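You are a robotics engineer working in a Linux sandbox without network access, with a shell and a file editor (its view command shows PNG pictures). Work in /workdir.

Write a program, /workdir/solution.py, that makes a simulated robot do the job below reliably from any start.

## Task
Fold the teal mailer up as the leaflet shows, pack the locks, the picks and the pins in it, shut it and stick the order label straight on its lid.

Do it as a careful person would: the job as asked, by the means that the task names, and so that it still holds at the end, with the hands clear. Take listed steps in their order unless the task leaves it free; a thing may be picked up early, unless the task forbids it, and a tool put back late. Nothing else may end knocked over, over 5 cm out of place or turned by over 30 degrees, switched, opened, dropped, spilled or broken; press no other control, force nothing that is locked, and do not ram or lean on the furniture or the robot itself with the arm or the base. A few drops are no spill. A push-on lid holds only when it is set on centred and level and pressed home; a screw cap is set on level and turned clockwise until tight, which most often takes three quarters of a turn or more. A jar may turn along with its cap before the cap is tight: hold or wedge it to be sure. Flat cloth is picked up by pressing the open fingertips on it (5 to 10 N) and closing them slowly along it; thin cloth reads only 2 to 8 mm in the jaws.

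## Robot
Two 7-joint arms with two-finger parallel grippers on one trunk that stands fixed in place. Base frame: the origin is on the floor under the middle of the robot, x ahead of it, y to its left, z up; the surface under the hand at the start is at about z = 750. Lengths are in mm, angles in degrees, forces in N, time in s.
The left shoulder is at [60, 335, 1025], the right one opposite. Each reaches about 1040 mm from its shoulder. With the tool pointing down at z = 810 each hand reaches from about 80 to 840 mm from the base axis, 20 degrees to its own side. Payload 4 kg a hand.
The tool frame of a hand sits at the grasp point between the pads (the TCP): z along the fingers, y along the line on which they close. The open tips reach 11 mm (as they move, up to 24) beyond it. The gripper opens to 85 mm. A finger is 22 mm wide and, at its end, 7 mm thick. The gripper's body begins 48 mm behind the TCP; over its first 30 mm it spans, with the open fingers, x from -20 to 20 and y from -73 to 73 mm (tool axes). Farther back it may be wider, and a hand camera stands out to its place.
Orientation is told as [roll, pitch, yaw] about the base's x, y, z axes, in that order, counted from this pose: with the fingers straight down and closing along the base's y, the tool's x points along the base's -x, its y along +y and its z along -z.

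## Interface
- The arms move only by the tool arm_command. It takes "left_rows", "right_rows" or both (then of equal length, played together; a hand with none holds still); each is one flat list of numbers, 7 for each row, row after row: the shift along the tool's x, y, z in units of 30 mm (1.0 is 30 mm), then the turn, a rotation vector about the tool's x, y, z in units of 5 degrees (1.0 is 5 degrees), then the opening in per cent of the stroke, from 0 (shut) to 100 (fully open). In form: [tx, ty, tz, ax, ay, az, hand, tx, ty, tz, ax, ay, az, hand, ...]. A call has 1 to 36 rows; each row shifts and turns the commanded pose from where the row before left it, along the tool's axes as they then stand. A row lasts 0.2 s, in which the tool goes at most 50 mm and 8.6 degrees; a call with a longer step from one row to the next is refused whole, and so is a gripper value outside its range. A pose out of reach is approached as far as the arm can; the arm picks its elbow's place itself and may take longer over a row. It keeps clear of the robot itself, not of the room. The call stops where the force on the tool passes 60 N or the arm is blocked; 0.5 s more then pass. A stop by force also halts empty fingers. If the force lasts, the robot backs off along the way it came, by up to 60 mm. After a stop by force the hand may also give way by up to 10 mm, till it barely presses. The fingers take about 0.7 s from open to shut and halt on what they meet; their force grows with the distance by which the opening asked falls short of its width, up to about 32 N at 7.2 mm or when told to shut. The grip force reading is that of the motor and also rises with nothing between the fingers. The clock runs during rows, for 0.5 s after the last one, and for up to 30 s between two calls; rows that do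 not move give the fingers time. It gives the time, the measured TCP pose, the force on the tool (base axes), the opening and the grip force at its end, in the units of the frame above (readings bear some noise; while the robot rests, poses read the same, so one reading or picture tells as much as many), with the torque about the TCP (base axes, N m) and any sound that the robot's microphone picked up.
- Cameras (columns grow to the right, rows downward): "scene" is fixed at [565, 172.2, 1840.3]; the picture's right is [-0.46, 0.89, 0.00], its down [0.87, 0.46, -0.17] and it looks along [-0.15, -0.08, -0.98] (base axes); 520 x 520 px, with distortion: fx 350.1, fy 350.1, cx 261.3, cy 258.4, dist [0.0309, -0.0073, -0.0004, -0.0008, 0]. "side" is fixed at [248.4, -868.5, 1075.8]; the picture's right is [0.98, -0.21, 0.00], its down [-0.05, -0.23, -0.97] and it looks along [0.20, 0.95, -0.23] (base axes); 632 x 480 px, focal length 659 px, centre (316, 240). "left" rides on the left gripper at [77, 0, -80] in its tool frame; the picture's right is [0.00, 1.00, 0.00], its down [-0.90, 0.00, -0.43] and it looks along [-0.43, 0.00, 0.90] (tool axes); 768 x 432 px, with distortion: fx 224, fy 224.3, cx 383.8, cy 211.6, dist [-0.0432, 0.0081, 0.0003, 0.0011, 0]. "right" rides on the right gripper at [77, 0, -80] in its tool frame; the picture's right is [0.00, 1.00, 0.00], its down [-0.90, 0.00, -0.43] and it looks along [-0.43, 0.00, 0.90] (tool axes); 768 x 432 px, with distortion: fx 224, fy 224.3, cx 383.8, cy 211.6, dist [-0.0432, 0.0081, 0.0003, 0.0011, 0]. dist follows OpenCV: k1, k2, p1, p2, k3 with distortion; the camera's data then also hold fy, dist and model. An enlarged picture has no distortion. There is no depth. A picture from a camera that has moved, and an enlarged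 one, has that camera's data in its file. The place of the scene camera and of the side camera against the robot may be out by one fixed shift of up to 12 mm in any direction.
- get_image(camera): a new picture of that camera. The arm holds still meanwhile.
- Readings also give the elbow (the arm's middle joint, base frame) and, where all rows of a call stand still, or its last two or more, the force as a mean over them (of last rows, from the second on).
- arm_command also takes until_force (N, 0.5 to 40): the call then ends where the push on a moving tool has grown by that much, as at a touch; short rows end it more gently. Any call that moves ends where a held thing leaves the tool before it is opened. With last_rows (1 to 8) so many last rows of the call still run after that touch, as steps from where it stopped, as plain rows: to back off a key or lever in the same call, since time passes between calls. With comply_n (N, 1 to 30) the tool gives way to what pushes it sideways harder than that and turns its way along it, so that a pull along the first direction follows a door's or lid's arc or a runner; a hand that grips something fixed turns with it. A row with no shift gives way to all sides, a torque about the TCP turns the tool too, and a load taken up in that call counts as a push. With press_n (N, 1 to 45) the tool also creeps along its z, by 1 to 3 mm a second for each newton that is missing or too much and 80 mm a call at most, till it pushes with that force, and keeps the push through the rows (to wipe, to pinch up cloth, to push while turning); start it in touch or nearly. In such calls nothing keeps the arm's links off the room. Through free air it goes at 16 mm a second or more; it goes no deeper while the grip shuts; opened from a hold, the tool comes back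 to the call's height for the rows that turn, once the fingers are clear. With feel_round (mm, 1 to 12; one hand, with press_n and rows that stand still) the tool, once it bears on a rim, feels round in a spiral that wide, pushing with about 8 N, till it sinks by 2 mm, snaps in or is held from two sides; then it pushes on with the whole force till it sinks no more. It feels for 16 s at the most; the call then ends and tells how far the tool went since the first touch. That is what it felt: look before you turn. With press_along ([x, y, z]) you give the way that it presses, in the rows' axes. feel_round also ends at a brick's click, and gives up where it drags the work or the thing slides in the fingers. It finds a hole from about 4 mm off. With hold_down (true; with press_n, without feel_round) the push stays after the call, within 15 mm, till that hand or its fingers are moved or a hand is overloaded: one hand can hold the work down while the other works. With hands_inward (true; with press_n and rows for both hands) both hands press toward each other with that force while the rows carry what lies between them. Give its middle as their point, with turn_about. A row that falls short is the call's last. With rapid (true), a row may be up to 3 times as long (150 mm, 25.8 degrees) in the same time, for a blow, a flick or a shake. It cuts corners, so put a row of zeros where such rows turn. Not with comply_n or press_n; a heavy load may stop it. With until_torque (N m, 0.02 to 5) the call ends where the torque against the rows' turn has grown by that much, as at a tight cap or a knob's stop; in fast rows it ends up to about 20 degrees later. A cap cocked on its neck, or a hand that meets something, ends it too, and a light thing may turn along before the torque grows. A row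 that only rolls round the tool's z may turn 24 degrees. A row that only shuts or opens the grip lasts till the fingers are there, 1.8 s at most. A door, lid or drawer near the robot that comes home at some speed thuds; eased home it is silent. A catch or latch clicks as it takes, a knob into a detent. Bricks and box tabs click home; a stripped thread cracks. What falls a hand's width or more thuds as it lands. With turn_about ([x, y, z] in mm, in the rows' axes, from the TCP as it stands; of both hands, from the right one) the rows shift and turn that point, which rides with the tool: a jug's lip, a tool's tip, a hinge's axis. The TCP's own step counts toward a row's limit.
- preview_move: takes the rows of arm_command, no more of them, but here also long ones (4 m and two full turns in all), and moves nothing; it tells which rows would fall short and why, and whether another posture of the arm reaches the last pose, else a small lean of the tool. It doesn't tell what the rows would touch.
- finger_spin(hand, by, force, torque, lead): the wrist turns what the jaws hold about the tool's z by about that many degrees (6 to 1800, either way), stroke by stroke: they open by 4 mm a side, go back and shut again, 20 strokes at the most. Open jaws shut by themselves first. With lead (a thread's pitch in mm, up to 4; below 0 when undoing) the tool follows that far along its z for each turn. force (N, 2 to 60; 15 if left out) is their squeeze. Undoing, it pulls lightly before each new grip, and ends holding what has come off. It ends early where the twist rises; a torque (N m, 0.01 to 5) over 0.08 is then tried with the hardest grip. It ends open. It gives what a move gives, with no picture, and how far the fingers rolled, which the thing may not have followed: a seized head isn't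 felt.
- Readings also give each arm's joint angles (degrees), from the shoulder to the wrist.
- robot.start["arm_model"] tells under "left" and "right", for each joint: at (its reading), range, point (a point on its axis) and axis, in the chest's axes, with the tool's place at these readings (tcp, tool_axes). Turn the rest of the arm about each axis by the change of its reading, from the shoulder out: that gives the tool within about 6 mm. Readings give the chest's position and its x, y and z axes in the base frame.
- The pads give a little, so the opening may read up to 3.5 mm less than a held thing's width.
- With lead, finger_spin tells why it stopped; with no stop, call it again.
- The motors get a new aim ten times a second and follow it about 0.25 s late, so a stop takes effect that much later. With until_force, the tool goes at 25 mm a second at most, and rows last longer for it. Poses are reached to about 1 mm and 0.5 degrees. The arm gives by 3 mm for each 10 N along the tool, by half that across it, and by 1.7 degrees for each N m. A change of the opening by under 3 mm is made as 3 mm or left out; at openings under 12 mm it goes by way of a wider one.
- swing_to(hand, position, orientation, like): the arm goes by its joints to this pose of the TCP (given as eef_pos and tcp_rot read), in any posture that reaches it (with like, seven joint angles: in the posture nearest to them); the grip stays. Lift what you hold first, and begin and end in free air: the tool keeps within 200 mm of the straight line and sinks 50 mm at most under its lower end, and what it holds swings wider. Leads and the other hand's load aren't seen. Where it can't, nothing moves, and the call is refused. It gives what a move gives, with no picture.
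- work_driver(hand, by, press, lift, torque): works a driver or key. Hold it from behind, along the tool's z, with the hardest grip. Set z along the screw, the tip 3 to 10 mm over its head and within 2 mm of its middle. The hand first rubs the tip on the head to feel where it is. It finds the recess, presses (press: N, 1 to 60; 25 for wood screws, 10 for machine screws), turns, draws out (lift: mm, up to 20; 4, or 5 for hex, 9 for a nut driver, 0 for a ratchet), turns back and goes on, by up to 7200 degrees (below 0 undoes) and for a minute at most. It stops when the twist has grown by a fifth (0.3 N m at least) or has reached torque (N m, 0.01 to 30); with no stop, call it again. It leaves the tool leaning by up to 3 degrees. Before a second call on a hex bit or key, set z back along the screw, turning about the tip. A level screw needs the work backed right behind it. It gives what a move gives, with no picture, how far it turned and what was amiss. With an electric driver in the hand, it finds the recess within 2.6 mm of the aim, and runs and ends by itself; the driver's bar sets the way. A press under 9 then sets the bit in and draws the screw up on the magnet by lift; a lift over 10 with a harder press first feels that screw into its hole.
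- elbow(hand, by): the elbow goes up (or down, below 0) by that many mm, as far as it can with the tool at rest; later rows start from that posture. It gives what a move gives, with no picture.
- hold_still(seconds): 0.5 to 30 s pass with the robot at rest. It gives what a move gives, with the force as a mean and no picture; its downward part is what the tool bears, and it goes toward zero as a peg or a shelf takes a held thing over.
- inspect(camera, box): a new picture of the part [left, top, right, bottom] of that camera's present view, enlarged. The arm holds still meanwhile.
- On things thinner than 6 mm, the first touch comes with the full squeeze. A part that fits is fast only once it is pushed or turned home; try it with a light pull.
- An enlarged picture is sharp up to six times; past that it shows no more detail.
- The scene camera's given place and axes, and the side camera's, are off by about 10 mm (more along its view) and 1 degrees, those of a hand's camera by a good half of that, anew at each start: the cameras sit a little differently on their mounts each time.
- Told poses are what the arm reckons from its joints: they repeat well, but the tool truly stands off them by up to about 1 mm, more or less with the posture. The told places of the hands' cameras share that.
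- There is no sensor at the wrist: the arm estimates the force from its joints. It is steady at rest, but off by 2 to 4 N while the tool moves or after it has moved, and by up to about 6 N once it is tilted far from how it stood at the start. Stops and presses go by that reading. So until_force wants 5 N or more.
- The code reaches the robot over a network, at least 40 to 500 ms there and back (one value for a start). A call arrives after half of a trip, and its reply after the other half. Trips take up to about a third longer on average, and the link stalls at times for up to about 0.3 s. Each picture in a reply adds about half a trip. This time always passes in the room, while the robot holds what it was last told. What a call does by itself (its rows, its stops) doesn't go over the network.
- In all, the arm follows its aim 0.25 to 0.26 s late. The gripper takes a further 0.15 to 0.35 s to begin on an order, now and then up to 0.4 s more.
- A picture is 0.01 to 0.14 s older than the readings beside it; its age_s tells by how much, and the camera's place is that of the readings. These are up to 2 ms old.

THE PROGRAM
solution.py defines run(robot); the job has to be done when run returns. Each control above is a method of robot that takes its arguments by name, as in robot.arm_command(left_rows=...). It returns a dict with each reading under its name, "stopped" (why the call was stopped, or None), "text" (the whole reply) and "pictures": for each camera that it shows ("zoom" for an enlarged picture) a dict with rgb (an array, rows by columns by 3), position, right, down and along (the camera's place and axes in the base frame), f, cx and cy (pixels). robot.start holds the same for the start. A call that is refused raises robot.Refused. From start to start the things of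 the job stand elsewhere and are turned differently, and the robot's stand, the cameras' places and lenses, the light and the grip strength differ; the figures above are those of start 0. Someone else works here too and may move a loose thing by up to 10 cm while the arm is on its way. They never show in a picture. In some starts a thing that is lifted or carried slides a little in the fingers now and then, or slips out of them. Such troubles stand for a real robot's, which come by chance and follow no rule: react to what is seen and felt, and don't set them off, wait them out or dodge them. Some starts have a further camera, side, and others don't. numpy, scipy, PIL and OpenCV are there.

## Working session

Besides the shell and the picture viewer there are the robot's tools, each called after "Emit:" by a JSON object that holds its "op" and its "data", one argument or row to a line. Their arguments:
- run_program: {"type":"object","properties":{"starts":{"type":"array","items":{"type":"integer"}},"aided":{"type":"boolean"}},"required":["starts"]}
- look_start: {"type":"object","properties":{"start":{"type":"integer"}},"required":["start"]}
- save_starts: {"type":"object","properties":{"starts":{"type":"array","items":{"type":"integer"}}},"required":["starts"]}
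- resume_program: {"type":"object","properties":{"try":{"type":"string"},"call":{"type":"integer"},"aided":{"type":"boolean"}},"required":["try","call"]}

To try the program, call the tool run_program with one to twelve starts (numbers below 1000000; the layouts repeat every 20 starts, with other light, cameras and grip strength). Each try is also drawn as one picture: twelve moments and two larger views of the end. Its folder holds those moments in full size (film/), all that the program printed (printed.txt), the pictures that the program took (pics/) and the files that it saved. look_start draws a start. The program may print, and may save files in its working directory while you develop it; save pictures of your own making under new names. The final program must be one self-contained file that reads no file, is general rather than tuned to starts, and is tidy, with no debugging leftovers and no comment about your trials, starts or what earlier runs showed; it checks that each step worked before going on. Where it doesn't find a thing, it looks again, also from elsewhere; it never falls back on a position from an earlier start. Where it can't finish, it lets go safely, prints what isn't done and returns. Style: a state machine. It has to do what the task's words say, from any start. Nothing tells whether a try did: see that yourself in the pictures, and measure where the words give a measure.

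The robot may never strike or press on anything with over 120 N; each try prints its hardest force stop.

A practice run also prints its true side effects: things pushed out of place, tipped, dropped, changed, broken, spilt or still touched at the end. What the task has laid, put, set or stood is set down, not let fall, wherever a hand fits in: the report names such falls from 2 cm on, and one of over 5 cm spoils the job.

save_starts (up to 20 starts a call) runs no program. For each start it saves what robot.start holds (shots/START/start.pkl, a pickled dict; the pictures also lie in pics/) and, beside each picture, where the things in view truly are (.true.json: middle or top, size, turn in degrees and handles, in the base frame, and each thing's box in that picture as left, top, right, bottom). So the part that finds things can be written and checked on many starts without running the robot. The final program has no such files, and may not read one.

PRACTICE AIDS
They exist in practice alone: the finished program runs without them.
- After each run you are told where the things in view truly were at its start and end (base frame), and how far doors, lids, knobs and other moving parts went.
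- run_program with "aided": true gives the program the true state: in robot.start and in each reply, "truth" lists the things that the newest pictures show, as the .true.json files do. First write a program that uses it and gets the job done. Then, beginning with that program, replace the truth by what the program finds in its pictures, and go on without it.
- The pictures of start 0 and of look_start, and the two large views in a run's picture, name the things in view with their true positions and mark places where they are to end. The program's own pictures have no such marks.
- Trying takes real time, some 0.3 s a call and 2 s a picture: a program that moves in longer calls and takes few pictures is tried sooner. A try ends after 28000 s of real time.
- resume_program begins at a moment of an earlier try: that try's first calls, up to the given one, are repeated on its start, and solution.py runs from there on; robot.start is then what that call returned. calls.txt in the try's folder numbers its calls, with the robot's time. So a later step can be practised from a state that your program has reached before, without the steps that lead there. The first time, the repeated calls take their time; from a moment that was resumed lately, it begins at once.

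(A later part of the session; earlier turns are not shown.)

```bash
cd /workdir; cat src/e_fold.py
```

```text
class Folder(Finder):
    """Folding the blank up into an open box."""

    def lift_edge(self, side, axes, touch, inward, force, holder):
        """Jams the fingertips against a flap's cut edge and rises with it, while the other hand holds the blank.

        touch(angle) is the fingertips' place when the flap stands at that angle. Let go,
        the flap stays up a little; the fingers end on the bench, ready to get under it."""
        force *= 1 + 0.15 * self.attempt
        braced = {-side: [pushing(holder, holder.push - force * inward)]}
        offset = W * self.sound(side, Aim(touch(0) - 6 * inward, axes))
        for _ in range(4):
            self.move({side: [Aim(touch(0) + offset, axes, 0, force * inward - 3 * W)], **braced}, 4)
            miss = (self.tip(side) - touch(0) - offset) @ inward
            offset += miss * inward
            if abs(miss) < 0.6 or offset @ inward > 7:
                break
        if offset @ inward < 7:  # otherwise the flap is up already
            self.move({side: [Aim(touch(angle) + offset, axes, 0,
                                  force * inward + W * ramp(angle, (0, -3), (3, force / 4), (20, 0), (45, -3)))
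                              for angle in range(0, 46, 3)], **braced}, 4)
        outside = touch(0) - 10 * inward
        self.move({side: [Aim(outside + W * max(self.tip(side)[2], 3), axes), Aim(outside + 3 * W, axes)], -side: [holder]}, 12)

    def fold_front(self):
        """Raises the front wall and bends it well over, so that it springs back to upright."""
        flat, upright = leaning(-40, 0, -U), leaning(0, 1, -V)
        holder, finger, low = aims_with(flat), aims_with(upright), resting(flat)

        def touch(angle):
            return vec(22, -WALL_V - 11 - 55 * cos(angle) - HALF * sin(angle), 53 * sin(angle))

        def behind(angle):
            if angle <= 90:
                return finger(*under(touch(angle)))
            force = ramp(angle, (134, 4), (144, 14))
            return finger(22, -WALL_V - 11 - HALF * sin(angle) - 42 * cos(angle), HALF - HALF * cos(angle) + 42 * sin(angle),
                          0, force * sin(angle), force * cos(angle))

        self.fly({LEFT: holder(30, -5, 25), RIGHT: finger(22, -124, 20)})
        self.move({LEFT: [holder(30, -5, low, 0, 0, -38)]}, 8)
        self.lift_edge(RIGHT, upright, touch, V, 21, holder(30, -5, low, 0, 0, -38))
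        self.move({LEFT: [holder(30, -5, 20), holder(0, 32, 20)]}, 20)
        self.move({LEFT: [holder(0, 32, low), holder(0, 32, low, 0, -3, -30)]}, 10)
        self.move({RIGHT: [behind(angle) for angle in (*range(15, 136, 8), 138, 141, 144, 147, 150, 152)]}, 10)
        self.arms.wait(5 + 3 * self.attempt)
        self.move({RIGHT: [behind(angle) for angle in range(142, 64, -15)] + [finger(22, -110, 90)]}, 20)
        self.move({LEFT: [holder(0, 32, 20), holder(-100, 32, 150)]})
        self.observe({"front": 88, "left front ear": -28, "right front ear": -28})
        self.check("front", 78, 110)

    def hold_floor(self):
        """Presses the floor to the bench with the right hand."""
        if RIGHT not in self.holds:
            axes = leaning(10, 0, U)
            aim = Aim(vec(-15, -1, resting(axes)), axes)
            self.fly({RIGHT: shifted(aim, 15 * W)})
            self.keep(RIGHT, "floor", pushing(aim, -30 * W), [shifted(aim, 20 * W), shifted(aim, vec(60, -10, 130))])
            self.move({RIGHT: [self.held(RIGHT)]}, 8)

    def crease_lid(self):
        """Lifts the lid by its left wing and pushes it upright, which leaves it standing open enough to be gripped."""
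        outward = unit([-0.33, 0.944, 0])
        upright = leaning(*-outward[:2], outward)

        def touch(angle):
            return vec(-97, 107 + 87.3 * cos(angle) + HALF * sin(angle), 85 * sin(angle)) + 11 * outward

        def behind(angle):
            return Aim(under(touch(angle)), leaning(-ramp(angle, (25, 0), (70, 20)), 0, outward))

        self.hold_floor()
        self.fly({LEFT: Aim(touch(0) + 7 * outward + 15 * W, upright)})
        self.lift_edge(LEFT, upright, touch, -outward, 13, self.held(RIGHT))
        self.move({LEFT: [behind(angle) for angle in range(0, 105, 8)]}, 12)
        self.move({LEFT: [behind(80), behind(60), shifted(behind(50), vec(-20, 20, 80))]}, 25)
        self.observe({"lid": 45})
        self.check("lid", 25, 80)

    @staticmethod
    def on_lid(wall, lean, up=58.0, gap=0.0, push=(0, 0, 0)):
        """The left hand's grip on the lid's edge, for a back wall at that angle and a lid leaning back by `lean`."""
        tilt = turn(U, -lean)
        hinge = vec(0, WALL_V + WALL_HEIGHT * cos(wall), HALF + WALL_HEIGHT * sin(wall))
        return Aim(hinge + tilt @ (-68, 0, up), tilt @ leaning(-45, 0, U), gap, vec(*push))

    def grip_lid(self, wall):
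        """Gathers the lid upright in the closing jaws, presses it on its hinge and returns how far up it they are."""
        seen = self.on_lid(self.angle("back"), 90 - self.angle("back") - self.angle("lid")).tip + (-10, -3, 3)
        last = self.on_lid(wall, 0)

        def closing(share, gap):
            return self.on_lid(wall, wall / 2 * (1 - share), gap=gap)._replace(tip=seen + share * (last.tip - seen))

        self.fly({LEFT: drawn_back(shifted(closing(0, STROKE), -35 * U), 60)})
        self.move({LEFT: [closing(0, STROKE)]})
        self.move({LEFT: [closing(0.5, 55), closing(0.9, 23), closing(1, 14), last, last, last]}, 18)
        self.move({LEFT: [pushing(last, -20 * W)]}, 4)
        self.check_grip(LEFT, "lid")
        return 58 + self.tip(LEFT)[2] - last.tip[2]

    def keep_lid(self, lean, up):
        """Holds the back wall upright by the lid, which leans back out of the other hand's way."""
        slack = partial(self.on_lid, 72, 52, up)
        self.keep(LEFT, "lid", self.on_lid(88, lean, up, push=(0, -1, -16)),
                  [self.on_lid(88, lean, up), slack(), slack(34), slack(60), shifted(slack(60), -80 * U)], back=70, lid=-30)
        self.box.state.update(back=88, lid=2 - lean)
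        self.move({LEFT: [self.held(LEFT)]}, 12)

    def hold_lid(self):
        if not self.holding(LEFT, "lid"):
            self.hold_front(RIGHT)
            self.keep_lid(40, self.grip_lid(88))
        self.let_go(RIGHT)

    def fold_back(self):
        """Grips the lid and uses it as a handle to raise the back wall and bend it well over."""
        def raising(wall):
            return self.on_lid(wall, ramp(wall, (first, 0), (first + 30, 0), (max(90, first + 40), 25), (135, 28)), up, push=(
                0, ramp(wall, (0, 0), (70, -3), (90, -4), (135, 2)), ramp(wall, (45, 1), (70, -8), (90, -18), (135, -15))))

        self.hold_floor()
        first = 0 if self.angle("back") < 25 else 88
        up = self.grip_lid(first)
        self.move({LEFT: [raising(wall) for wall in range(first + 2, 93, 9)]}, 10)
        self.let_go(RIGHT)
        self.move({LEFT: [raising(wall) for wall in (100, 110, 117, 123, 129, 133)]}, 10)
        self.arms.wait(3 + 2 * self.attempt)
        self.move({LEFT: [self.on_lid(wall, lean, up, push=(0, 0, -16)) for wall, lean in ((120, 34), (105, 42))]}, 10)
        self.keep_lid(52, up)
        self.observe({"back": 88})
        self.check("back", 78, 118)

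    def pinch(self, side, part, aim, way_in, down):
        """Comes down over a wall with open jaws, shuts them on it and keeps it pressed to the bench."""
        spread = aim._replace(gap=38)
        self.fly({side: shifted(spread, way_in)})
        self.move({side: [spread]}, 25)
        self.keep(side, part, pushing(aim, -down * W), [aim, regapped(aim, 38), shifted(spread, way_in)])
        self.move({side: [aim._replace(gap=21), aim, aim, aim, self.held(side)]}, 7)
        self.check_grip(side, part, high=13)

    def hold_front(self, side):
        """Holds the front wall in that hand, and frees the other. The wall leans out, so that its ears clear the floor."""
        if not self.holding(side, "front wall"):
            if self.holding(LEFT, "lid"):
                self.let_go(LEFT)
                self.observe({"back": 70, "lid": -30})
            self.pinch(side, "front wall", Aim(vec(45 * side, -WALL_V - 2, 20), leaning(6 * side, -6, side * U)),
                       vec(12 * side, -4, 90), 4)
            self.box.state["front"] = 85
        self.let_go(-side)

    def fold_ear(self, side, wall):
        """Sweeps one ear of the front or back wall inward, far past square, while the other hand holds the box."""
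        if (side, wall) == (RIGHT, "back"):
            self.hold_lid()
        else:
            self.hold_front(-side)
        end, lean, first, camera = (1, 40, 0, V / 5 - side * U) if wall == "back" else (-1, 20, -25, side * U)
        ear, axes = f"{HAND[side]} {wall} ear", leaning(lean * side, 0, camera)
        up = vec(0, end * cos(self.angle(wall)), sin(self.angle(wall)))
        inward, outward = end * np.cross(U, up), side * U
        root = vec(85 * side, WALL_V * end, HALF) + up * (5 + 11 * sin(lean))

        def behind(angle):
            away = outward * sin(angle) - inward * cos(angle)
            tip = root + 33 * (outward * cos(angle) + inward * sin(angle)) + away * (HALF + half_breadth(axes, away))
            return Aim(vec(*tip[:2], max(tip[2], 6 + 11 * sin(lean))), axes)

        start = shifted(behind(first), vec(4 * side, 16 * end, 0))
        clear = shifted(start, vec(4 * side, 14 * min(end, 0), 0))
        self.fly({side: drawn_back(clear, 110)})
        self.move({side: [clear, start]})
        self.move({side: [behind(angle) for angle in np.linspace(first, 158, 14)]}, 14)
        if self.arms.lag(side) > 12:
            raise Setback(f"the {ear} is jammed")
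        self.arms.wait(3 + 2 * self.attempt)
        self.move({side: [behind(angle) for angle in (137, 116, 95, 75)] + [drawn_back(behind(75), 60)]}, 20)
        self.observe({ear: 86}, ahead=-40 * end)
        self.check(ear, 55)

    def raise_side(self, side):
        """Lifts a side flap's end, then grips it and pulls the outer wall upright; it springs back part way."""
        outer, top, inner = (f"{HAND[side]} {part}" for part in ("outer", "top", "inner"))
        if side == LEFT:
            self.hold_front(RIGHT)
        else:
            self.hold_lid()
            self.observe()
        upright = leaning(-side, 0, -side * U)
        finger = aims_with(upright)

        def touch(angle):
            return vec(side * (158 + 57 * cos(angle) + HALF * sin(angle)), -25, 55 * sin(angle))

        def grip(u, w, gap=0):
            return Aim(vec(side * u, -12, w), leaning(0, 0, V), gap)

        def raising(wall, gap=0):
            return grip(88 + WALL_HEIGHT * cos(wall) + ramp(wall, (0, 4.6), (90, 0)), 26.5 + WALL_HEIGHT * sin(wall), gap)

        if self.angle(outer) < 25:
            self.fly({side: finger(221 * side, -25, 15)})
            self.lift_edge(side, upright, touch, -side * U, 8, pushing(self.held(-side), -14 * W))
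            self.move({side: [finger(*under(touch(angle))) for angle in range(0, 97, 12)]}, 14)
            self.move({side: [finger(205 * side, -25, 42), finger(205 * side, -25, 80)]})
            self.fly({side: grip(175, 80, 64)}, 80)
            self.move({side: [grip(175, 26, 64)]})
            self.move({side: [grip(160, 26, 38), grip(149, 26, 13), *[grip(148, 26)] * 3]}, 8)
            self.check_grip(side, "side flap")
            self.move({side: [raising(wall) for wall in range(10, 91, 10)]}, 11)
            self.move({side: [raising(70), raising(60, 42), raising(55, 60), grip(125, 115, 60)]}, 25)
            self.observe({outer: 42, top: 15, inner: 10})
        self.check(outer, 25, 80)

    @staticmethod
    def slanting(side, lean):
        """Axes that lean out to the side, and a little away from the robot so that the wrist stays bent."""
        return leaning(side * lean, max(lean, 0) / 3, V)

    def iron_side(self, side):
        """Bends a side flap over close to the wall's top and presses on that, so that both creases there give."""
        def finger(u, w, lean, inward=0, down=0):
            return Aim(vec(side * u, -12, w), self.slanting(side, lean), 0, vec(-side * inward, 0, -down))

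        self.fly({side: finger(190, 55, 25)}, 125)
        if self.angle(HAND[side] + " inner") < 45:
            raising, bending = ((150, 48), (115, 62), (97, 68)), ((90, 69, 22, 3, 3), (86, 66, 22, 4, 7))
        else:  # the flap is bent over already, and has to be caught lower down
            raising, bending = ((150, 32), (115, 46), (97, 56)), ((94, 63, 25), (88, 63, 22, 3, 5))
        self.move({side: [finger(u, w, 25) for u, w in raising]}, 14)
        self.move({side: [finger(*key) for key in (*bending, (86, 62, 20, 5, 15), (85.5, 60, 14, 4, 23), (85, 59, 2, 2, 29),
                                                   (84.5, 58, -8, 0, 30))]}, 3)
        self.arms.wait(2)
        self.move({side: [finger(82, 62, -8), finger(95, 75, 0), finger(150, 120, 15)]}, 15)

    def lock_side(self, side):
        """Squeezes the doubled wall, strokes its tab down into the floor's slot and presses it home from above."""
        def astride(w, gap, force=0):
            return Aim(vec(side * WALL_U, -12, w), leaning(0, 0, V), gap, -force * W)

        self.move({side: [astride(15, 15), regapped(astride(15, 15), 7.5)]})
        self.move({side: [astride(9, 7.5, 20)]}, 3)
        low = astride(self.tip(side)[2], 7.5)
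        self.move({side: [low, regapped(low, 38)]})
        self.move({side: [astride(80, 38), regapped(astride(80, 38), 0), astride(66, 0)]})
        self.move({side: [astride(58, 0, 30)]}, 4)
        self.move({side: [astride(90, 0)]})

    def roll_side(self, side):
        """Rolls a side flap over the ears and locks it. The jaws stay near the fold, so that both its creases bend."""
        outer, top, inner = (f"{HAND[side]} {part}" for part in ("outer", "top", "inner"))
        if side == RIGHT:
            self.hold_lid()
        else:
            self.pinch(RIGHT, "right wall", Aim(vec(WALL_U, -12, 28), leaning(0, 0, V)), 60 * W, 8)
            self.observe()

        def jaws(lean, gap, u, w):
            """Open jaws whose outer pad ends at u, w."""
            return Aim(vec(side * (u - gap / 2 * cos(lean)), -12, w + gap / 2 * sin(lean)), self.slanting(side, lean), gap)

        self.iron_side(side)
        self.fly({side: jaws(30, 45, 215, 100)}, 120)
        self.move({side: [jaws(30, 45, 205, 50)]})
        self.move({side: [jaws(*key) for key in ((30, 45, 150, 48), (30, 45, 120, 47), (30, 45, 92, 46), (20, 42, 91, 40),
                                                 (10, 40, 91, 34), (0, 38, 91, 28), (0, 32, 91, 14), (0, 23, 92, 14), (0, 15, 91, 15))]}, 9)
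        self.lock_side(side)
        self.let_go(-side)
        self.box.state.update({"back": 89, "front": 89, top: 90, inner: 90})
        self.observe({outer: 90, "lid": -30})
        if self.angle(outer) < 80:
            self.box.state.update({top: 45, inner: 55})
            raise Setback(f"the {HAND[side]} wall did not lock")
        walls = {"front": 90, "back": 90, outer: 90, top: 90, inner: 90, f"{HAND[side]} front ear": 90, f"{HAND[side]} back ear": 90}
        self.box.state.update(walls)
        self.locked.update(walls)

    def make_room(self):
        """Slides the box away from the leaflet's stand, and from the robot if it is too near for the lid."""
        wanted = self.place.moved(vec(-50, np.clip(EASY_X - 30 - self.place.origin[0], -55, 55), 0))
        shift = self.box.frame.to_local(wanted.origin)
        if np.linalg.norm(shift) > 15:
            grip = Aim(vec(WALL_U, -12, 28), leaning(0, 0, V))
            self.pinch(RIGHT, "right wall", grip, 60 * W, 0)
            self.move({RIGHT: [grip, shifted(grip, shift)]}, 10)
            self.box.frame = self.box.frame.moved(shift)
            del self.holds[RIGHT]
            self.move({RIGHT: [regapped(grip, 38), shifted(regapped(grip, 38), 60 * W)]})
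            self.observe()
```

```bash
cd /workdir; cat src/g_shut.py src/h_label.py; cat dev/mk2.py; cat dev/show.py; ls dev; ls runs | tail -30
```

```text
class Closer(Packer):
    """Creasing the lid's flaps and shutting the lid with all three inside the box."""

    HINGE = vec(0, 52.5, 56.8)
    PUSH_AT = 65.0  # how far from its hinge a finger pushes the lid shut

    def by_lid(self, u, ahead, up, axes, gap=0.0):
        """An aim so far in front of the upright lid and so far above its hinge."""
        return Aim(self.HINGE + (u, -ahead, up), axes, gap)

    def take_lid(self):
        """Holds the lid upright in the left hand."""
        if LEFT not in self.holds:
            self.observe({"lid": self.angle("lid")})
            lean = 1 - self.angle("lid")
            grip, halfway, upright = (shifted(self.on_lid(89, lean * share, 48), 9 * U) for share in (1, 0.5, 0))
            self.fly({LEFT: drawn_back(regapped(grip, STROKE), 90)})
            self.move({LEFT: [regapped(grip, STROKE), grip, halfway, upright]})
            self.check_grip(LEFT, "lid")
            self.keep(LEFT, "lid", upright, [regapped(upright, 50), drawn_back(regapped(upright, 50), 75)], lid=-20)
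            self.box.state["lid"] = 1

    def crease_tuck(self):
        """Bends the tuck far forward, close by the hand that holds the lid so as not to twist it."""
        axes = leaning(25, 0, V)

        def behind(angle):
            return self.by_lid(-15, 32 * sin(angle) - HALF * cos(angle) + ramp(angle, (70, -11), (110, 11)),
                               100 + 32 * cos(angle) + HALF * sin(angle) + ramp(angle, (0, 0), (70, 3)), axes)

        self.take_lid()
        self.fly({RIGHT: self.by_lid(-15, -30, 132, axes)}, 230)
        self.move({RIGHT: [behind(angle) for angle in np.linspace(0, 145, 12)]}, 12)
        self.arms.wait(2 + 2 * self.attempt)
        self.move({RIGHT: [behind(130), behind(110), behind(90), self.by_lid(10, 30, 170, axes),
                           self.by_lid(130, 30, 170, axes)]}, 25)
        self.observe({"tuck": 75}, ahead=60, lean=55)
        self.check("tuck", 55, 110)

    def by_wing(self, side, ahead, out, gap=0.0):
        """Jaws that come from the side, their front pad so far ahead of the lid and so far out from the wing's crease."""
        return self.by_lid(side * (83.5 + out), ahead - gap / 2, 46 + 0.3 * max(out, 0), leaning(55 * side, 0, -side * U), gap)

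    def double_wing(self, side):
        """Pushes a wing forward, slides narrowing jaws over it and the lid, and stays shut on the two."""
        at = partial(self.by_wing, side)
        self.move({side: [at(*key) for key in ((-9, 28), (8, 28), (22, 20), (32, 8), (32, -4), (28, -14))]}, 12)
        self.move({side: [at(28, -4), at(28, 36), *[at(30, 36, 54)] * 3]}, 20)
        self.move({side: [at(*key) for key in ((30, 12, 50), (29, 0, 44), (26, -14, 36), (19, -24, 26), (14, -30, 16.5),
                                               (14, -30, 16.5))]}, 10)
        way_out = [at(*key) for key in ((14, -30, 18), (14, -30, 18), (18, -26, 24), (22, -15, 32), (24, 0, 38), (24, 20, 40),
                                        (24, 70, 40), (0, 130, 40))]
        self.keep(side, "wing", self.by_lid(53 * side, HALF, 46, way_out[0].axes), way_out, **{HAND[side] + " wing": 100})
        self.move({side: [self.held(side)] * 4})
        self.check_grip(side, "lid with its wing", 4.2, 14)
        self.box.state[HAND[side] + " wing"] = 170

    def crease_wings(self):
        """Each hand in turn holds the lid while the other creases a wing; the right hand keeps hold of it."""
        self.take_lid()
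        self.fly({RIGHT: self.by_wing(RIGHT, -30, 90)})
        self.move({RIGHT: [self.by_wing(RIGHT, -25, 28)]})
        self.double_wing(RIGHT)
        self.let_go(LEFT)
        self.move({LEFT: [*[self.by_wing(LEFT, -45, 70)] * 3, self.by_wing(LEFT, -45, 28)]})
        self.double_wing(LEFT)
        self.let_go(LEFT)
        self.box.state["lid"] = 1
        self.observe()

    def hold_wall(self):
        """Presses on top of the left wall, outside the lid's way."""
        aim = Aim(vec(-91.8, -10, 56.9), leaning(-22, 0, -U))
        self.fly({LEFT: shifted(aim, 10 * W)})
        self.keep(LEFT, "left wall", pushing(aim, -30 * W), [shifted(aim, 10 * W), shifted(aim, vec(-70, 0, 80))])
        self.move({LEFT: [self.held(LEFT)]}, 7)

    def fork(self, opening, lean, gap):
        """Open jaws whose rear pad ends on the lid, which stands open by that angle; `lean` is toward the robot."""
        ahead, up = self.lid_point(opening) + gap / 2 * vec(cos(lean), -sin(lean))
        return self.by_lid(10, ahead, up, leaning(0, -lean, U), gap)

    def lid_point(self, opening):
        return self.PUSH_AT * vec(cos(opening), sin(opening)) + HALF * vec(-sin(opening), cos(opening))

    def tucking(self, opening, tuck, lever=24):
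        """The fork whose front pad, so far from the tuck's crease, also holds the tuck bent to that angle."""
        slope = opening - tuck
        span = (100 * vec(cos(opening), sin(opening)) + lever * vec(cos(slope), sin(slope))
                + HALF * vec(-sin(slope), cos(slope)) - self.lid_point(opening))
        return self.fork(opening, -bearing(span), np.linalg.norm(span))

    def shut_lid(self):
        """One finger pushes the lid down while the other steers the tuck in behind the front wall."""
        self.hold_wall()
        self.let_go(RIGHT)
        if self.angle("lid") < 20:
            first, astride = 115, self.by_lid(10, 40 - STROKE / 2, self.PUSH_AT, leaning(0, 0, U), STROKE)
        else:
            first = max(90 - self.angle("lid"), 35)
            astride = self.fork(first + 5, 0, STROKE)
        self.fly({RIGHT: astride}, 210)
        self.move({RIGHT: [self.fork(opening, 0, STROKE) for opening in np.linspace(first, 35, 9)]}, 12)
        self.move({RIGHT: [self.fork(35, 0, 70), *(self.tucking(*key) for key in (
            (35, 80), (35, 97), (35, 114), (35, 114), (28, 114), (19, 112), (14, 107, 18), (9, 102, 12)))]}, 5)
        self.move({RIGHT: [self.fork(*key) for key in ((8, 11, 42), (7, 9, 47), (6, 7, 52), (4, 5, 57), (2, 5, 57))]}, 4)
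        self.move({RIGHT: [pushing(self.fork(0, 5, 57), -12 * W)]}, 2)
        self.arms.wait(1 + 3 * self.attempt)
        self.move({RIGHT: [shifted(self.fork(0, 5, 57), 9 * W)]}, 2)
        self.move({RIGHT: [shifted(self.fork(0, 5, 57), 80 * W)]}, 20)
        self.let_go(LEFT)
        self.observe({"lid": 91, "tuck": 90, "left wing": 90, "right wing": 90})
        self.check("lid", 76)


class Labeller(Closer):
    """Taking the label from its feeder and sticking it on the lid."""

    LID_TOP = 57.0
    LABEL_ON_LID = vec(19.5, 1, LID_TOP)

    def fetch_label(self):
        """Slides the right hand's jaws over the label's free edge from the side, shuts them and peels it off."""
        self.label.colour = "bright"
        self.locate_label(15 + 60 * self.attempt)
        frame, axes = self.label.frame, leaning(85, 0, V)
        spread, shut = aims_with(axes, 21), aims_with(axes)
        self.arms.fly(frame, {RIGHT: spread(75, -25, 1)}, 150)
        self.arms.move(frame, {RIGHT: [spread(27, -25, 0.5), *[shut(27, -25, 0.5)] * 4]}, 10)
        self.loads[RIGHT] = frame.aim_to_base(shut(27, -25, 0.5))
        self.arms.move(frame, {RIGHT: [shut(27, -25, 10), shut(27, -22, 30), shut(27, -22, 70)]}, 4)

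    def see_label(self, expected, pitch, radius):
        """Fits the label over the teal lid from above; returns whether it is there."""
        self.fly({LEFT: Aim(vec(-20, 0, 140), leaning(-35, 0, U), STROKE)}, 140)
        view = self.sight.view("left")
        self.label.colour, self.label.frame, self.label.state["pitch"] = "not teal", expected, pitch
        self.sight.search(self.label, [view], radius, np.arange(-30, 31, 3), 2)
        self.sight.fit(self.label, [view], {"x": 3, "y": 3, "z": 3, "yaw": 4}, (8, 4, 3))
        return view.evidence("teal")[self.label.cover(view)].mean() < -0.4

    def lay_label(self):
        """Holds the label over the lid, corrects its place by sight, and lowers it under a finger of the left hand."""
        self.observe()
        axes, finger = leaning(70, 0, V), aims_with(leaning(0, 0, -U))
        shut, spread = aims_with(axes), aims_with(axes, 17)
        # The hand is steered in a frame that is moved until the label hangs straight over its place.
        wanted, frame = self.box.frame.moved(self.LABEL_ON_LID + (-2, 0, 27)), self.box.frame
        self.arms.fly(frame, {RIGHT: shut(42, -24, 100)}, 140)
        for _ in range(3):
            if not self.see_label(wanted, -25, 24):
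                del self.loads[RIGHT]
                raise Setback("the label is not in the fingers", "fetch the label")
            twist, shift = wrap(wanted.yaw - self.label.frame.yaw), (wanted.origin - self.label.frame.origin) * (1, 1, 0)
            pivot = self.label.frame.origin
            frame = Frame(*(pivot + turn(W, twist) @ (frame.origin - pivot) + shift), frame.yaw + twist)
            self.arms.move(frame, {RIGHT: [shut(42, -24, 100)]}, 8)
            if abs(twist) < 2 and np.linalg.norm(shift) < 3:
                break
        self.arms.move(frame, {RIGHT: [shut(42, -24, 81)]}, 3)
        self.fly({LEFT: finger(-5, -10, 85)}, 130)
        self.arms.move(frame, {RIGHT: [*[spread(42, -24, 81)] * 3, spread(44, -24, 74)]}, 3)
        del self.loads[RIGHT]
        self.move({LEFT: [finger(-5, -10, 66), finger(-5, -10, self.LID_TOP, 0, 0, -12)]}, 4)
        self.arms.move(frame, {RIGHT: [spread(80, -24, 74)]}, 3)
        self.arms.move(frame, {RIGHT: [spread(130, -24, 90), spread(170, -24, 140)]}, 10)
        self.move({LEFT: [finger(-5, -10, 80)]})
        if not self.see_label(self.box.frame.moved(self.LABEL_ON_LID), 0, 20):
            self.arms.move(frame, {RIGHT: [shut(170, -24, 140)]})
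            self.loads[RIGHT] = self.arms.now(RIGHT)
            raise Setback("the label did not stay on the lid")

    def press_label(self):
        """Presses the label down all over, from the end that already sticks, and checks how it and the lid sit."""
        finger = aims_with(leaning(0, 0, -U))
        spots = [self.LABEL_ON_LID + (u, v, 0) for u in (-33, -11, 11, 33) for v in (0, 24, -24)]
        self.fly({LEFT: finger(*spots[0] + 12 * W)}, 80)
        self.move({LEFT: [aim for spot in spots for aim in (
            finger(*spot + 10 * W), *[finger(*spot - W, 0, 0, -10)] * 2, finger(*spot + 10 * W))]}, 13)
        self.observe({"lid": 91})
        self.check("lid", 76)
        found = self.see_label(self.box.frame.moved(self.LABEL_ON_LID), 0, 30)
        self.look()
        if not found or abs(wrap(self.label.frame.yaw - self.box.frame.yaw)) > 8:
            raise Setback("the label is not seen straight on the lid")


"""mk2.py final | mk2.py [strict] [stop=state] [from=run_dir:call[:stop[:at]] ...] [extra=file]"""
import sys,glob
src=''.join(open(f).read() for f in sorted(glob.glob('/workdir/src/[a-z]_*.py')))
if 'final' not in sys.argv:
    o=dict(a.split('=',1) for a in sys.argv[1:] if '=' in a); snaps=[]
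    for a in sys.argv[1:]:
        if a.startswith('from='):
            r,n,*rest=a[5:].split(':'); rest+=[None,None]
            snaps.append((open(f'/workdir/runs/{r}/snap{int(n):03d}.pkl','rb').read(),rest[0] or o.get('stop'),rest[1] or o.get('at')))
    src+=f"\n_STOP={o.get('stop')!r}\n_STRICT={'strict' in sys.argv}\n_SNAPS={snaps!r}\n"+open('/workdir/dev/hook.py').read()
    if 'extra' in o: src+='\n'+open(o['extra']).read()
open('/workdir/solution.py','w').write(src)
compile(src,'solution.py','exec')
# show.py run n1,n2,... [scale] [truth]  : draws the box (state stored at the picture, or truth) on pictures
exec(open('/workdir/dev/off.py').read())
def state_from_truth(box,tr):
    m=tr['teal mailer']; box.frame=Frame(*m['centre'][:2],750,m['yaw'])
    for k in list(box.panels)[1:]:
        x=tr.get(k) or tr.get(k.replace(' wing',' lid wing')) or tr.get(k.replace('tuck','lid tuck'))
        if x and 'now' in x: box.state[k]=x['now']
def views_of(run,ns):
    out=[]
    for n in ns:
        d=load(f'/workdir/runs/{run}/view{n:03d}.pkl')
        for k,v in d['pics'].items(): out.append(View(v,d['mounts'][k]))
    return out,d
if __name__=='__main__' and len(sys.argv)>2 and sys.argv[0].endswith('show.py'):
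    run=sys.argv[1]; ns=[int(a) for a in sys.argv[2].split(',')]; sc=float(sys.argv[3]) if len(sys.argv)>3 else 1
    ims=[]
    for n in ns:
        vs,d=views_of(run,[n]); box=Thing('m','teal',mailer_panels(),CARD); box.state.update(d['state'])
        if 'truth' in sys.argv: state_from_truth(box,d['truth'])
        ims+=[draw(v,[] if 'bare' in sys.argv else [box],sc,30 if sc>1 else None) for v in vs]
    sheet(ims,2)
e1.py
e2.py
e3.py
e4.py
e5.py
e6.py
e7.py
ed.py
fitk.py
hook.py
jl.py
layouts.pkl
lib0.py
log.sh
m1.py
mk.py
mk2.py
mock.py
off.py
part.sh
sheet.py
show.py
st.py
st_old.py
vis.py
x_apart.py
x_flip.py
x_iron.py
x_lid.py
x_steps.py
080_start116
080_start119
082_start10
082_start115
082_start206
082_start7
083_start0
083_start1
083_start10
083_start111
083_start115
083_start17
083_start18
083_start2
083_start206
083_start7
083_start8
083_start9
084_start11
084_start118
084_start12
084_start13
084_start14
084_start15
084_start16
084_start19
084_start3
084_start4
084_start5
084_start6
```

```bash
cd /workdir; cat dev/hook.py; cat dev/off.py; cat dev/x_apart.py; cat dev/part.sh; ls runs/084_start19 | head -30; ls runs/084_start19 | wc -l
```

```text
# ======== dev hook
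import builtins as _b, sys as _sys, pickle as _pk, time as _tm
np.set_printoptions(precision=1,suppress=True,linewidth=200)
def LOG(*a):
    with open('log.txt','a') as f: _b.print(*a,file=f)
def _key(n): return n.replace('teal mailer ','').replace(' wall','').replace('lid wing','wing')
def _short(n): return n.replace('right ','R').replace('left ','L').replace(' ','_')
class Spy:
    def __init__(s,r,n=0): s.r=r; s.start=r.start; s.Refused=r.Refused; s.n=n; s.seen={}; s.job=None; s.truth={}; s.fresh={}; s.note(r.start,'start')
    def note(s,out,name):
        t={_key(x['name']):x for x in out.get('truth') or []}; s.truth.update(t); s.fresh.update({k:s.n for k in t})
        j=s.job
        if out.get('pictures'):
            pk={k:{**v,'rgb':cv2.imencode('.png',np.asarray(v['rgb'],np.uint8))[1]} for k,v in out['pictures'].items() if k!='side'}
            _pk.dump(dict(pics=pk,truth=dict(s.truth),state=dict(j.box.state) if j else None,mounts={k:v.copy() for k,v in j.sight.mounts.items()} if j else None,where=s.where()),open(f'view{s.n:03d}.pkl','wb'))
        txt=[]
        for k,x in t.items():
            if k=='teal mailer' and j:
                c=j.box.frame.to_local(x['centre']); st=f"box({c[0]:.0f},{c[1]:.0f},{c[2]:.0f};{wrap(x['yaw']-j.box.frame.yaw):.0f})".replace('-0','0')+(f" tilt{x['tilt']}" if x['tilt'] else '')
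                key=(tuple(x['centre']),x['yaw'],x['tilt'])
                o=s.seen.get(k)
                if o is None or np.abs(np.subtract(o[0],key[0])).max()>1.5 or abs(o[1]-key[1])>1.5: txt.append(st); s.seen[k]=key
            elif 'now' in x and x['name'].startswith('teal'):
                if abs(s.seen.get(k,0)-x['now'])>=2.5: txt.append(f"{_short(k)}={x['now']:.0f}"); s.seen[k]=x['now']
            elif k in('locks','pins','picks','order label') and j:
                o=s.seen.get(k); key=(x['centre'],x['yaw'],x['tilt'])
                if o is not None and (np.abs(np.subtract(o[0],key[0])).max()>2.5 or abs(o[1]-key[1])>2.5):
                    c=j.box.frame.to_local(x['centre']); txt.append(f"{k}({c[0]:.0f},{c[1]:.0f},{c[2]:.0f};{wrap(x['yaw']-j.box.frame.yaw):.0f},t{x['tilt']:.0f})"); s.seen[k]=key
                if o is None: s.seen[k]=key
        return ' '.join(sorted(txt))
    def where(s):
        f=_sys._getframe(); out=[]
        while f:
            if isinstance(f.f_locals.get('self'),Job) and f.f_code.co_name not in('run','<lambda>','<listcomp>','move','fly','look','step','observe2'): out.append((f.f_code.co_name,f.f_lineno))
            f=f.f_back
        return out[0][0] if out else ''
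    def __getattr__(s,name):
        def call(**kw):
            out=getattr(s.r,name)(**kw); s.n+=1; j=s.job; txt=f'#{s.n} {s.where()}'
            if name=='arm_command':
                old=j.arms.reply; j.arms.reply=out
                for sd,h in HAND.items():
                    if h+'_rows' in kw:
                        t=j.tip(sd); F=j.box.frame.axes.T@out[h+'_wrist_force']; g=kw[h+'_rows'][-1]*.85
                        txt+=f" {h[0]}[{t[0]:.0f} {t[1]:.0f} {t[2]:.0f}]"+(f" F({F[0]:.0f} {F[1]:.0f} {F[2]:.0f})" if np.abs(F).max()>4.5 else '')+(f" op{out[h+'_opening']:.1f}"+(f"/{out[h+'_finger_force']:.0f}N" if g>1 else '') if out[h+'_opening']>g+.6 and g<75 else '')
                        q=out[h+'_joint angles']
                        if max(abs(q[k]) for k in (0,2,4,6))>165 or q[3]>141 or q[3]<12 or not 4<q[5]<112: txt+=f' q{np.round(q).astype(int).tolist()}'
                j.arms.reply=old
            if name in('arm_command','elbow'):
                old=j.arms.reply; j.arms.reply=out
                for sd,h in HAND.items():
                    p=j.arms.measured(sd); wr=p.tcp-WRIST_TO_TCP*p.axes[:,2]; o=unit(wr-SHOULDER[sd]); e=vec(*out[h+'_elbow'])-SHOULDER[sd]; up=unit(W-o*o[2])
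                    sw=math.degrees(math.atan2(e@np.cross(up,o),e@up))
                    if abs(sw-s.seen.get(h,0))>(15 if name!='elbow' else 2): txt+=f' sw{h[0]}={sw:.0f}'; s.seen[h]=sw
                j.arms.reply=old
            if name!='arm_command': txt+=' '+{'get_image':'look','hold_still':'wait'}.get(name,name)
            extra=['!'+l[:190] for l in out['text'].split('\n') if not l.startswith(('stops so far','left_','right_','chest','time_s','left joints','right joints'))] if name!='get_image' else []
            tr=s.note(out,name)
            if name in('arm_command','elbow','swing_to'):
                with open('joints.txt','a') as f: _b.print(s.n,s.where(),name[:3],*[np.round(out[h+'_joint angles']).astype(int).tolist() for h in HAND.values()],file=f)
            if name in('arm_command','elbow') or extra or tr: LOG(txt,'|',tr,*extra)
            return out
        return call
def _seen(job,spy,tag):
    b=job.box; x=spy.truth.get('teal mailer'); txt=f'  SEEN {tag}'
    if x:
        c=b.frame.to_local(x['centre']); txt+=f" err({c[0]:.1f},{c[1]:.1f};{wrap(x['yaw']-b.frame.yaw):.1f})"
    for k in list(b.panels)[1:]:
        t=spy.truth.get(k,{}).get('now')
        if t is not None and abs(t-b.state[k])>4: txt+=f" {_short(k)}={b.state[k]:.0f}/{t:.0f}"+('' if spy.n-spy.fresh[k]<3 else '?')
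    LOG(txt)
_fit=Sight.fit; _T0=_tm.time()
def run(robot):
    global _STOP
    snap=None
    if _SNAPS and robot.start['time_s']>1:
        snap,_STOP,_AT=min(((_pk.loads(a),b,c) for a,b,c in _SNAPS),key=lambda s:abs(s[0].get('time',robot.start['time_s'])-robot.start['time_s'])+sum(np.linalg.norm(s[0]['poses'][k][0]-robot.start[h+'_eef_pos']) for k,h in HAND.items()))
    spy=Spy(robot,snap['n'] if snap else 0); job=Job(spy); spy.job=job
    def fit(self,thing,*a,**k):
        t0=_tm.process_time(); r=_fit(self,thing,*a,**k); tag=f'{thing.name} {r:.2f} {_tm.process_time()-t0:.1f}s'
        if thing is job.box: _seen(job,spy,tag)
        else:
            x=spy.truth.get({'label':'order label'}.get(thing.name,thing.name)); c=thing.frame.to_local(x['centre'])+(0,0,8*(thing.name!='label')) if x else thing.frame.origin
            LOG('  SEEN',tag,c,f"{wrap((x['yaw'] if x else 0)-thing.frame.yaw,180):.1f}")
        return r
    Sight.fit=fit
    
    if snap:
        job.state=snap['state']; spy.start={**robot.start,'arm_model':snap['model']}; spy.seen=snap['seen']
        job.arms.poses={k:Pose(*v) for k,v in snap['poses'].items()}
        for k,v in snap['mounts'].items(): job.sight.mounts[k][:]=v
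        for t in _things(job): t.state.update(snap['things'].get(t.name,{}))
        job.holds={k:Hold(h[3] if len(h)>3 else 'lid' if k<0 else 'front wall',Aim(*h[0]),[Aim(*w) for w in h[1]],h[2]) for k,h in snap['holds'].items()}; job.loads.update({k:Aim(*a) for k,a in snap.get('loads',{}).items()})
        job.place=Frame(*snap['place']) if snap['place'] else None
        job.__dict__.update(snap['plain'])
        if _AT: job.state=_AT
        for k in HAND:
            m=job.arms.measured(k)
            if k not in job.holds and np.linalg.norm(m.tcp-job.arms.poses[k].tcp)>4: job.arms.poses[k]=m; LOG('pose reset',k)
    states=job.states
    def wrapped(name,f):
        def step():
            LOG(f"== {name} #{spy.n} t={job.arms.reply['time_s']:.0f} try {job.attempt} real={_tm.time()-_T0:.0f}")
            _pk.dump(dict(n=spy.n,time=job.arms.reply['time_s'],state=name,model=spy.start['arm_model'],seen=spy.seen,poses={k:tuple(v) for k,v in job.arms.poses.items()},mounts=job.sight.mounts,things={t.name:t.state for t in _things(job)},
                holds={k:(tuple(h.aim),[tuple(w) for w in h.way_out],h.springs,h.part) for k,h in job.holds.items()},loads={k:tuple(a) for k,a in job.loads.items()},place=(*job.place.origin,job.place.yaw) if job.place else None,
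                plain={k:v for k,v in job.__dict__.items() if isinstance(v,(int,float,str,list,set,tuple)) and k!='attempt'}),open(f'snap{spy.n:03d}.pkl','wb'))
            if name==_STOP: raise SystemExit
            try: return f()
            except (Setback,robot.Refused) as e:
                LOG('SETBACK',e)
                if _STRICT: raise SystemExit
                raise
        return step
    job.states={k:wrapped(k,f) for k,f in states.items()}
    try: job.run()
    except SystemExit: pass
    LOG('time',job.arms.reply['time_s'],f'real={_tm.time()-_T0:.0f}')
def _things(job): return [job.box,job.label,*getattr(job,'goods',{}).values()]
import glob,pickle,sys,time
src=''.join(open(f).read() for f in sorted(glob.glob('/workdir/src/[a-z]_*.py')))
exec(compile(src,'sol','exec'))
np.set_printoptions(precision=1,suppress=True,linewidth=200)
def load(path):
    d=pickle.load(open(path,'rb'))
    for v in d['pics'].values(): v['rgb']=cv2.imdecode(v['rgb'],1)
    return d
def draw(view,things,scale=1,crop=None):
    im=cv2.resize(view.rgb.astype(np.uint8),None,fx=scale,fy=scale,interpolation=cv2.INTER_CUBIC)
    allp=[]
    for t in things:
        k,p,n=t.silhouette(view)
        if not len(k): continue
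        px=view.project(t.place(t.state,k,p)); tg,good=view.edges(t.colour,px,n,2); allp.append(px)
        for q,g in zip(px,good): cv2.circle(im,tuple(np.round(((q+.5)*scale-.5)*8).astype(int).tolist()),8 if scale<2 else 12,(0,255,0) if g else (255,0,0),-1,cv2.LINE_AA,3)
    if crop and allp:
        a=np.concatenate(allp); lo=np.maximum(a.min(0)-crop,0)*scale; hi=(a.max(0)+crop)*scale
        im=im[int(lo[1]):int(hi[1]),int(lo[0]):int(hi[0])]
    return im
def sheet(ims,nc=2,path='/tmp/a.png'):
    h=max(i.shape[0] for i in ims); w=max(i.shape[1] for i in ims); S=np.zeros((h*((len(ims)+nc-1)//nc),w*nc,3),np.uint8)
    for k,i in enumerate(ims): S[k//nc*h:k//nc*h+i.shape[0],k%nc*w:k%nc*w+i.shape[1]]=i
    cv2.imwrite(path,S[...,::-1])
_pack=Job.pack
def _faulty(self,name):
    if name=='locks' and self.attempt<2 and int(abs(self.robot.start['left_joint angles'][0])*10)%2==0:
        raise Setback('injected')
    return _pack(self,name)
Job.pack=_faulty
#!/bin/bash
# part.sh run from to [width]
awk -v a="== $2" -v b="== $3" 'index($0,a)==1{p=1} index($0,b)==1&&p&&index($0,a)!=1{exit} p' /workdir/runs/$1/log.txt | sed -E 's/ (locks|picks|pins)\([^)]*\)//g; s/ [LR](front|back)_ear=8[0-9]\/(89|90)\??//g; s/ sw[lr]=-?[0-9]+//g' | grep -v ' elbow | $' | sed -E 's/ !stops so far: [0-9]+, the hardest at [0-9]+ N//' | cut -c1-${4:-170}
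calls.txt
film
film.png
joints.txt
log.txt
pics
printed.txt
snap000.pkl
snap013.pkl
snap017.pkl
snap048.pkl
snap065.pkl
snap078.pkl
snap090.pkl
snap098.pkl
snap112.pkl
snap124.pkl
snap131.pkl
snap146.pkl
snap170.pkl
snap189.pkl
snap212.pkl
snap220.pkl
snap226.pkl
snap232.pkl
snap264.pkl
solution.py
view000.pkl
view003.pkl
view004.pkl
82
```

```bash
cd /workdir; bash dev/part.sh 084_start12 "pack the pins" "crease the tuck" 200 | head -80; python3 dev/show.py 084_start12 282,290,292 1 bare
```

```text
== pack the pins #268 t=589 try 0 real=1766
#269 spot l[-339 82 228] | 
  SEEN pins 0.87 0.1s [ 1.8  0.3 -0.3] -0.3
#271 take l[-329 103 79] | 
#273 take l[-290 33 80] | 
  SEEN pins 0.78 0.1s [-0.6 -0.7 -3.5] -0.5
#275 take l[-303 61 21] | 
#276 take l[-303 61 18] op32.0/6N | 
#277 pack l[-160 -0 49] op32.0/6N |
#278 pack l[-5 2 90] op32.0/6N |
#279 pack l[-5 2 13] op32.0/5N |
#280 pack l[-6 2 99] | 
#281 pack l[-3 24 125] | 
  SEEN pins 0.54 0.1s [-0.7  0.9 -0.3] -0.3
SETBACK the pins are not seen in the box
#284 free_hands l[-5 23 195] | 
#285 free_hands r[163 -39 150] | 
#286 observe l[-165 -42 150] r[164 -39 150] | 
  SEEN mailer 0.78 0.3s err(1.7,-1.2;0.0) Ltop=90/95 Linner=90/84
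== pack the pins #288 t=624 try 1 real=1831
#289 spot l[-339 80 229] | 
  SEEN pins 0.46 0.0s [-261.7 -223.7   -6. ] -1.4
  SEEN pins 0.57 0.0s [-264.  -240.8   -6. ] -0.9
#291 take l[-298 262 79] | 
#293 take l[-218 262 79] | 
  SEEN pins 0.34 0.1s [-285.3 -230.4  -14.8] -1.3
#295 spot l[-339 80 229] | 
  SEEN pins 0.51 0.0s [-267.7 -223.8   -6. ] -1.4
  SEEN pins 0.57 0.0s [-262.2 -242.6   -6. ] -0.5
#297 take l[-298 261 79] | 
#299 take l[-219 262 79] | 
  SEEN pins 0.39 0.1s [-285.  -230.6  -15. ] -1.2
#301 spot l[-339 80 229] | 
  SEEN pins 0.48 0.0s [-266.5 -224.8   -6. ] -1.1
  SEEN pins 0.57 0.0s [-262.1 -242.2   -6. ] -0.5
#303 take l[-298 261 80] | 
#305 take l[-218 262 81] | 
  SEEN pins 0.34 0.1s [-285.1 -230.4  -15.3] -1.3
#307 spot l[-339 81 229] | 
  SEEN pins 0.45 0.0s [-262.1 -223.1   -6. ] -1.5
  SEEN pins 0.56 0.0s [-263.1 -241.7   -6. ] -0.7
SETBACK the pins do not stay in place
#310 free_hands l[-339 81 228] | 
#311 free_hands r[164 -39 150] | 
#312 observe l[-165 -44 150] r[164 -38 150] | 
  SEEN mailer 0.77 0.4s err(2.0,-2.0;0.0) Ltop=90/95 Linner=90/84
== pack the pins #314 t=660 try 2 real=1892
#315 spot l[-338 80 229] | 
  SEEN pins 0.51 0.0s [-267.  -224.2   -6. ] -1.2
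  SEEN pins 0.57 0.0s [-266.6 -237.3   -6. ] -1.6
#317 take l[-248 311 80] | 
#319 take l[-247 230 79] | 
  SEEN pins 0.12 0.1s [-265.9 -230.7   -5.6] -1.0
#321 spot l[-338 80 229] | 
  SEEN pins 0.45 0.0s [-262.7 -222.6   -6. ] -1.7
  SEEN pins 0.57 0.0s [-265.9 -238.8   -6. ] -1.3
#323 take l[-248 311 80] | 
#325 take l[-247 231 79] | 
  SEEN pins 0.13 0.1s [-266.1 -231.    -5.5] -0.9
#327 spot l[-337 81 229] | 
  SEEN pins 0.51 0.0s [-267.9 -223.4   -6. ] -1.5
  SEEN pins 0.56 0.0s [-266.6 -237.5   -6. ] -1.6
#329 take l[-247 310 79] | 
#330 take l[-251 311 80] | 
#332 take l[-249 231 80] | 
  SEEN pins 0.13 0.1s [-266.8 -229.7   -5.5] -1.2
#334 spot l[-339 81 230] | 
  SEEN pins 0.46 0.0s [-260.9 -224.8   -6. ] -1.2
  SEEN pins 0.57 0.0s [-262.4 -242.5   -6. ] -0.5
SETBACK the pins do not stay in place
#337 free_hands l[-340 82 230] | 
#338 free_hands r[162 -40 150] | 
#339 observe l[-166 -42 151] r[164 -38 150] | 
  SEEN mailer 0.75 0.4s err(1.9,-1.3;-0.2) Ltop=90/95 Linner=90/84
== pack the pins #341 t=704 try 3 real=1965
#342 spot l[-338 83 230] | 
  SEEN pins 0.45 0.0s [-260.8 -224.7   -6. ] -1.2
  SEEN pins 0.57 0.0s [-261.7 -243.3   -6. ] -0.3
#344 take l[-299 263 80] | 
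#346 take l[-219 263 80] | 
```

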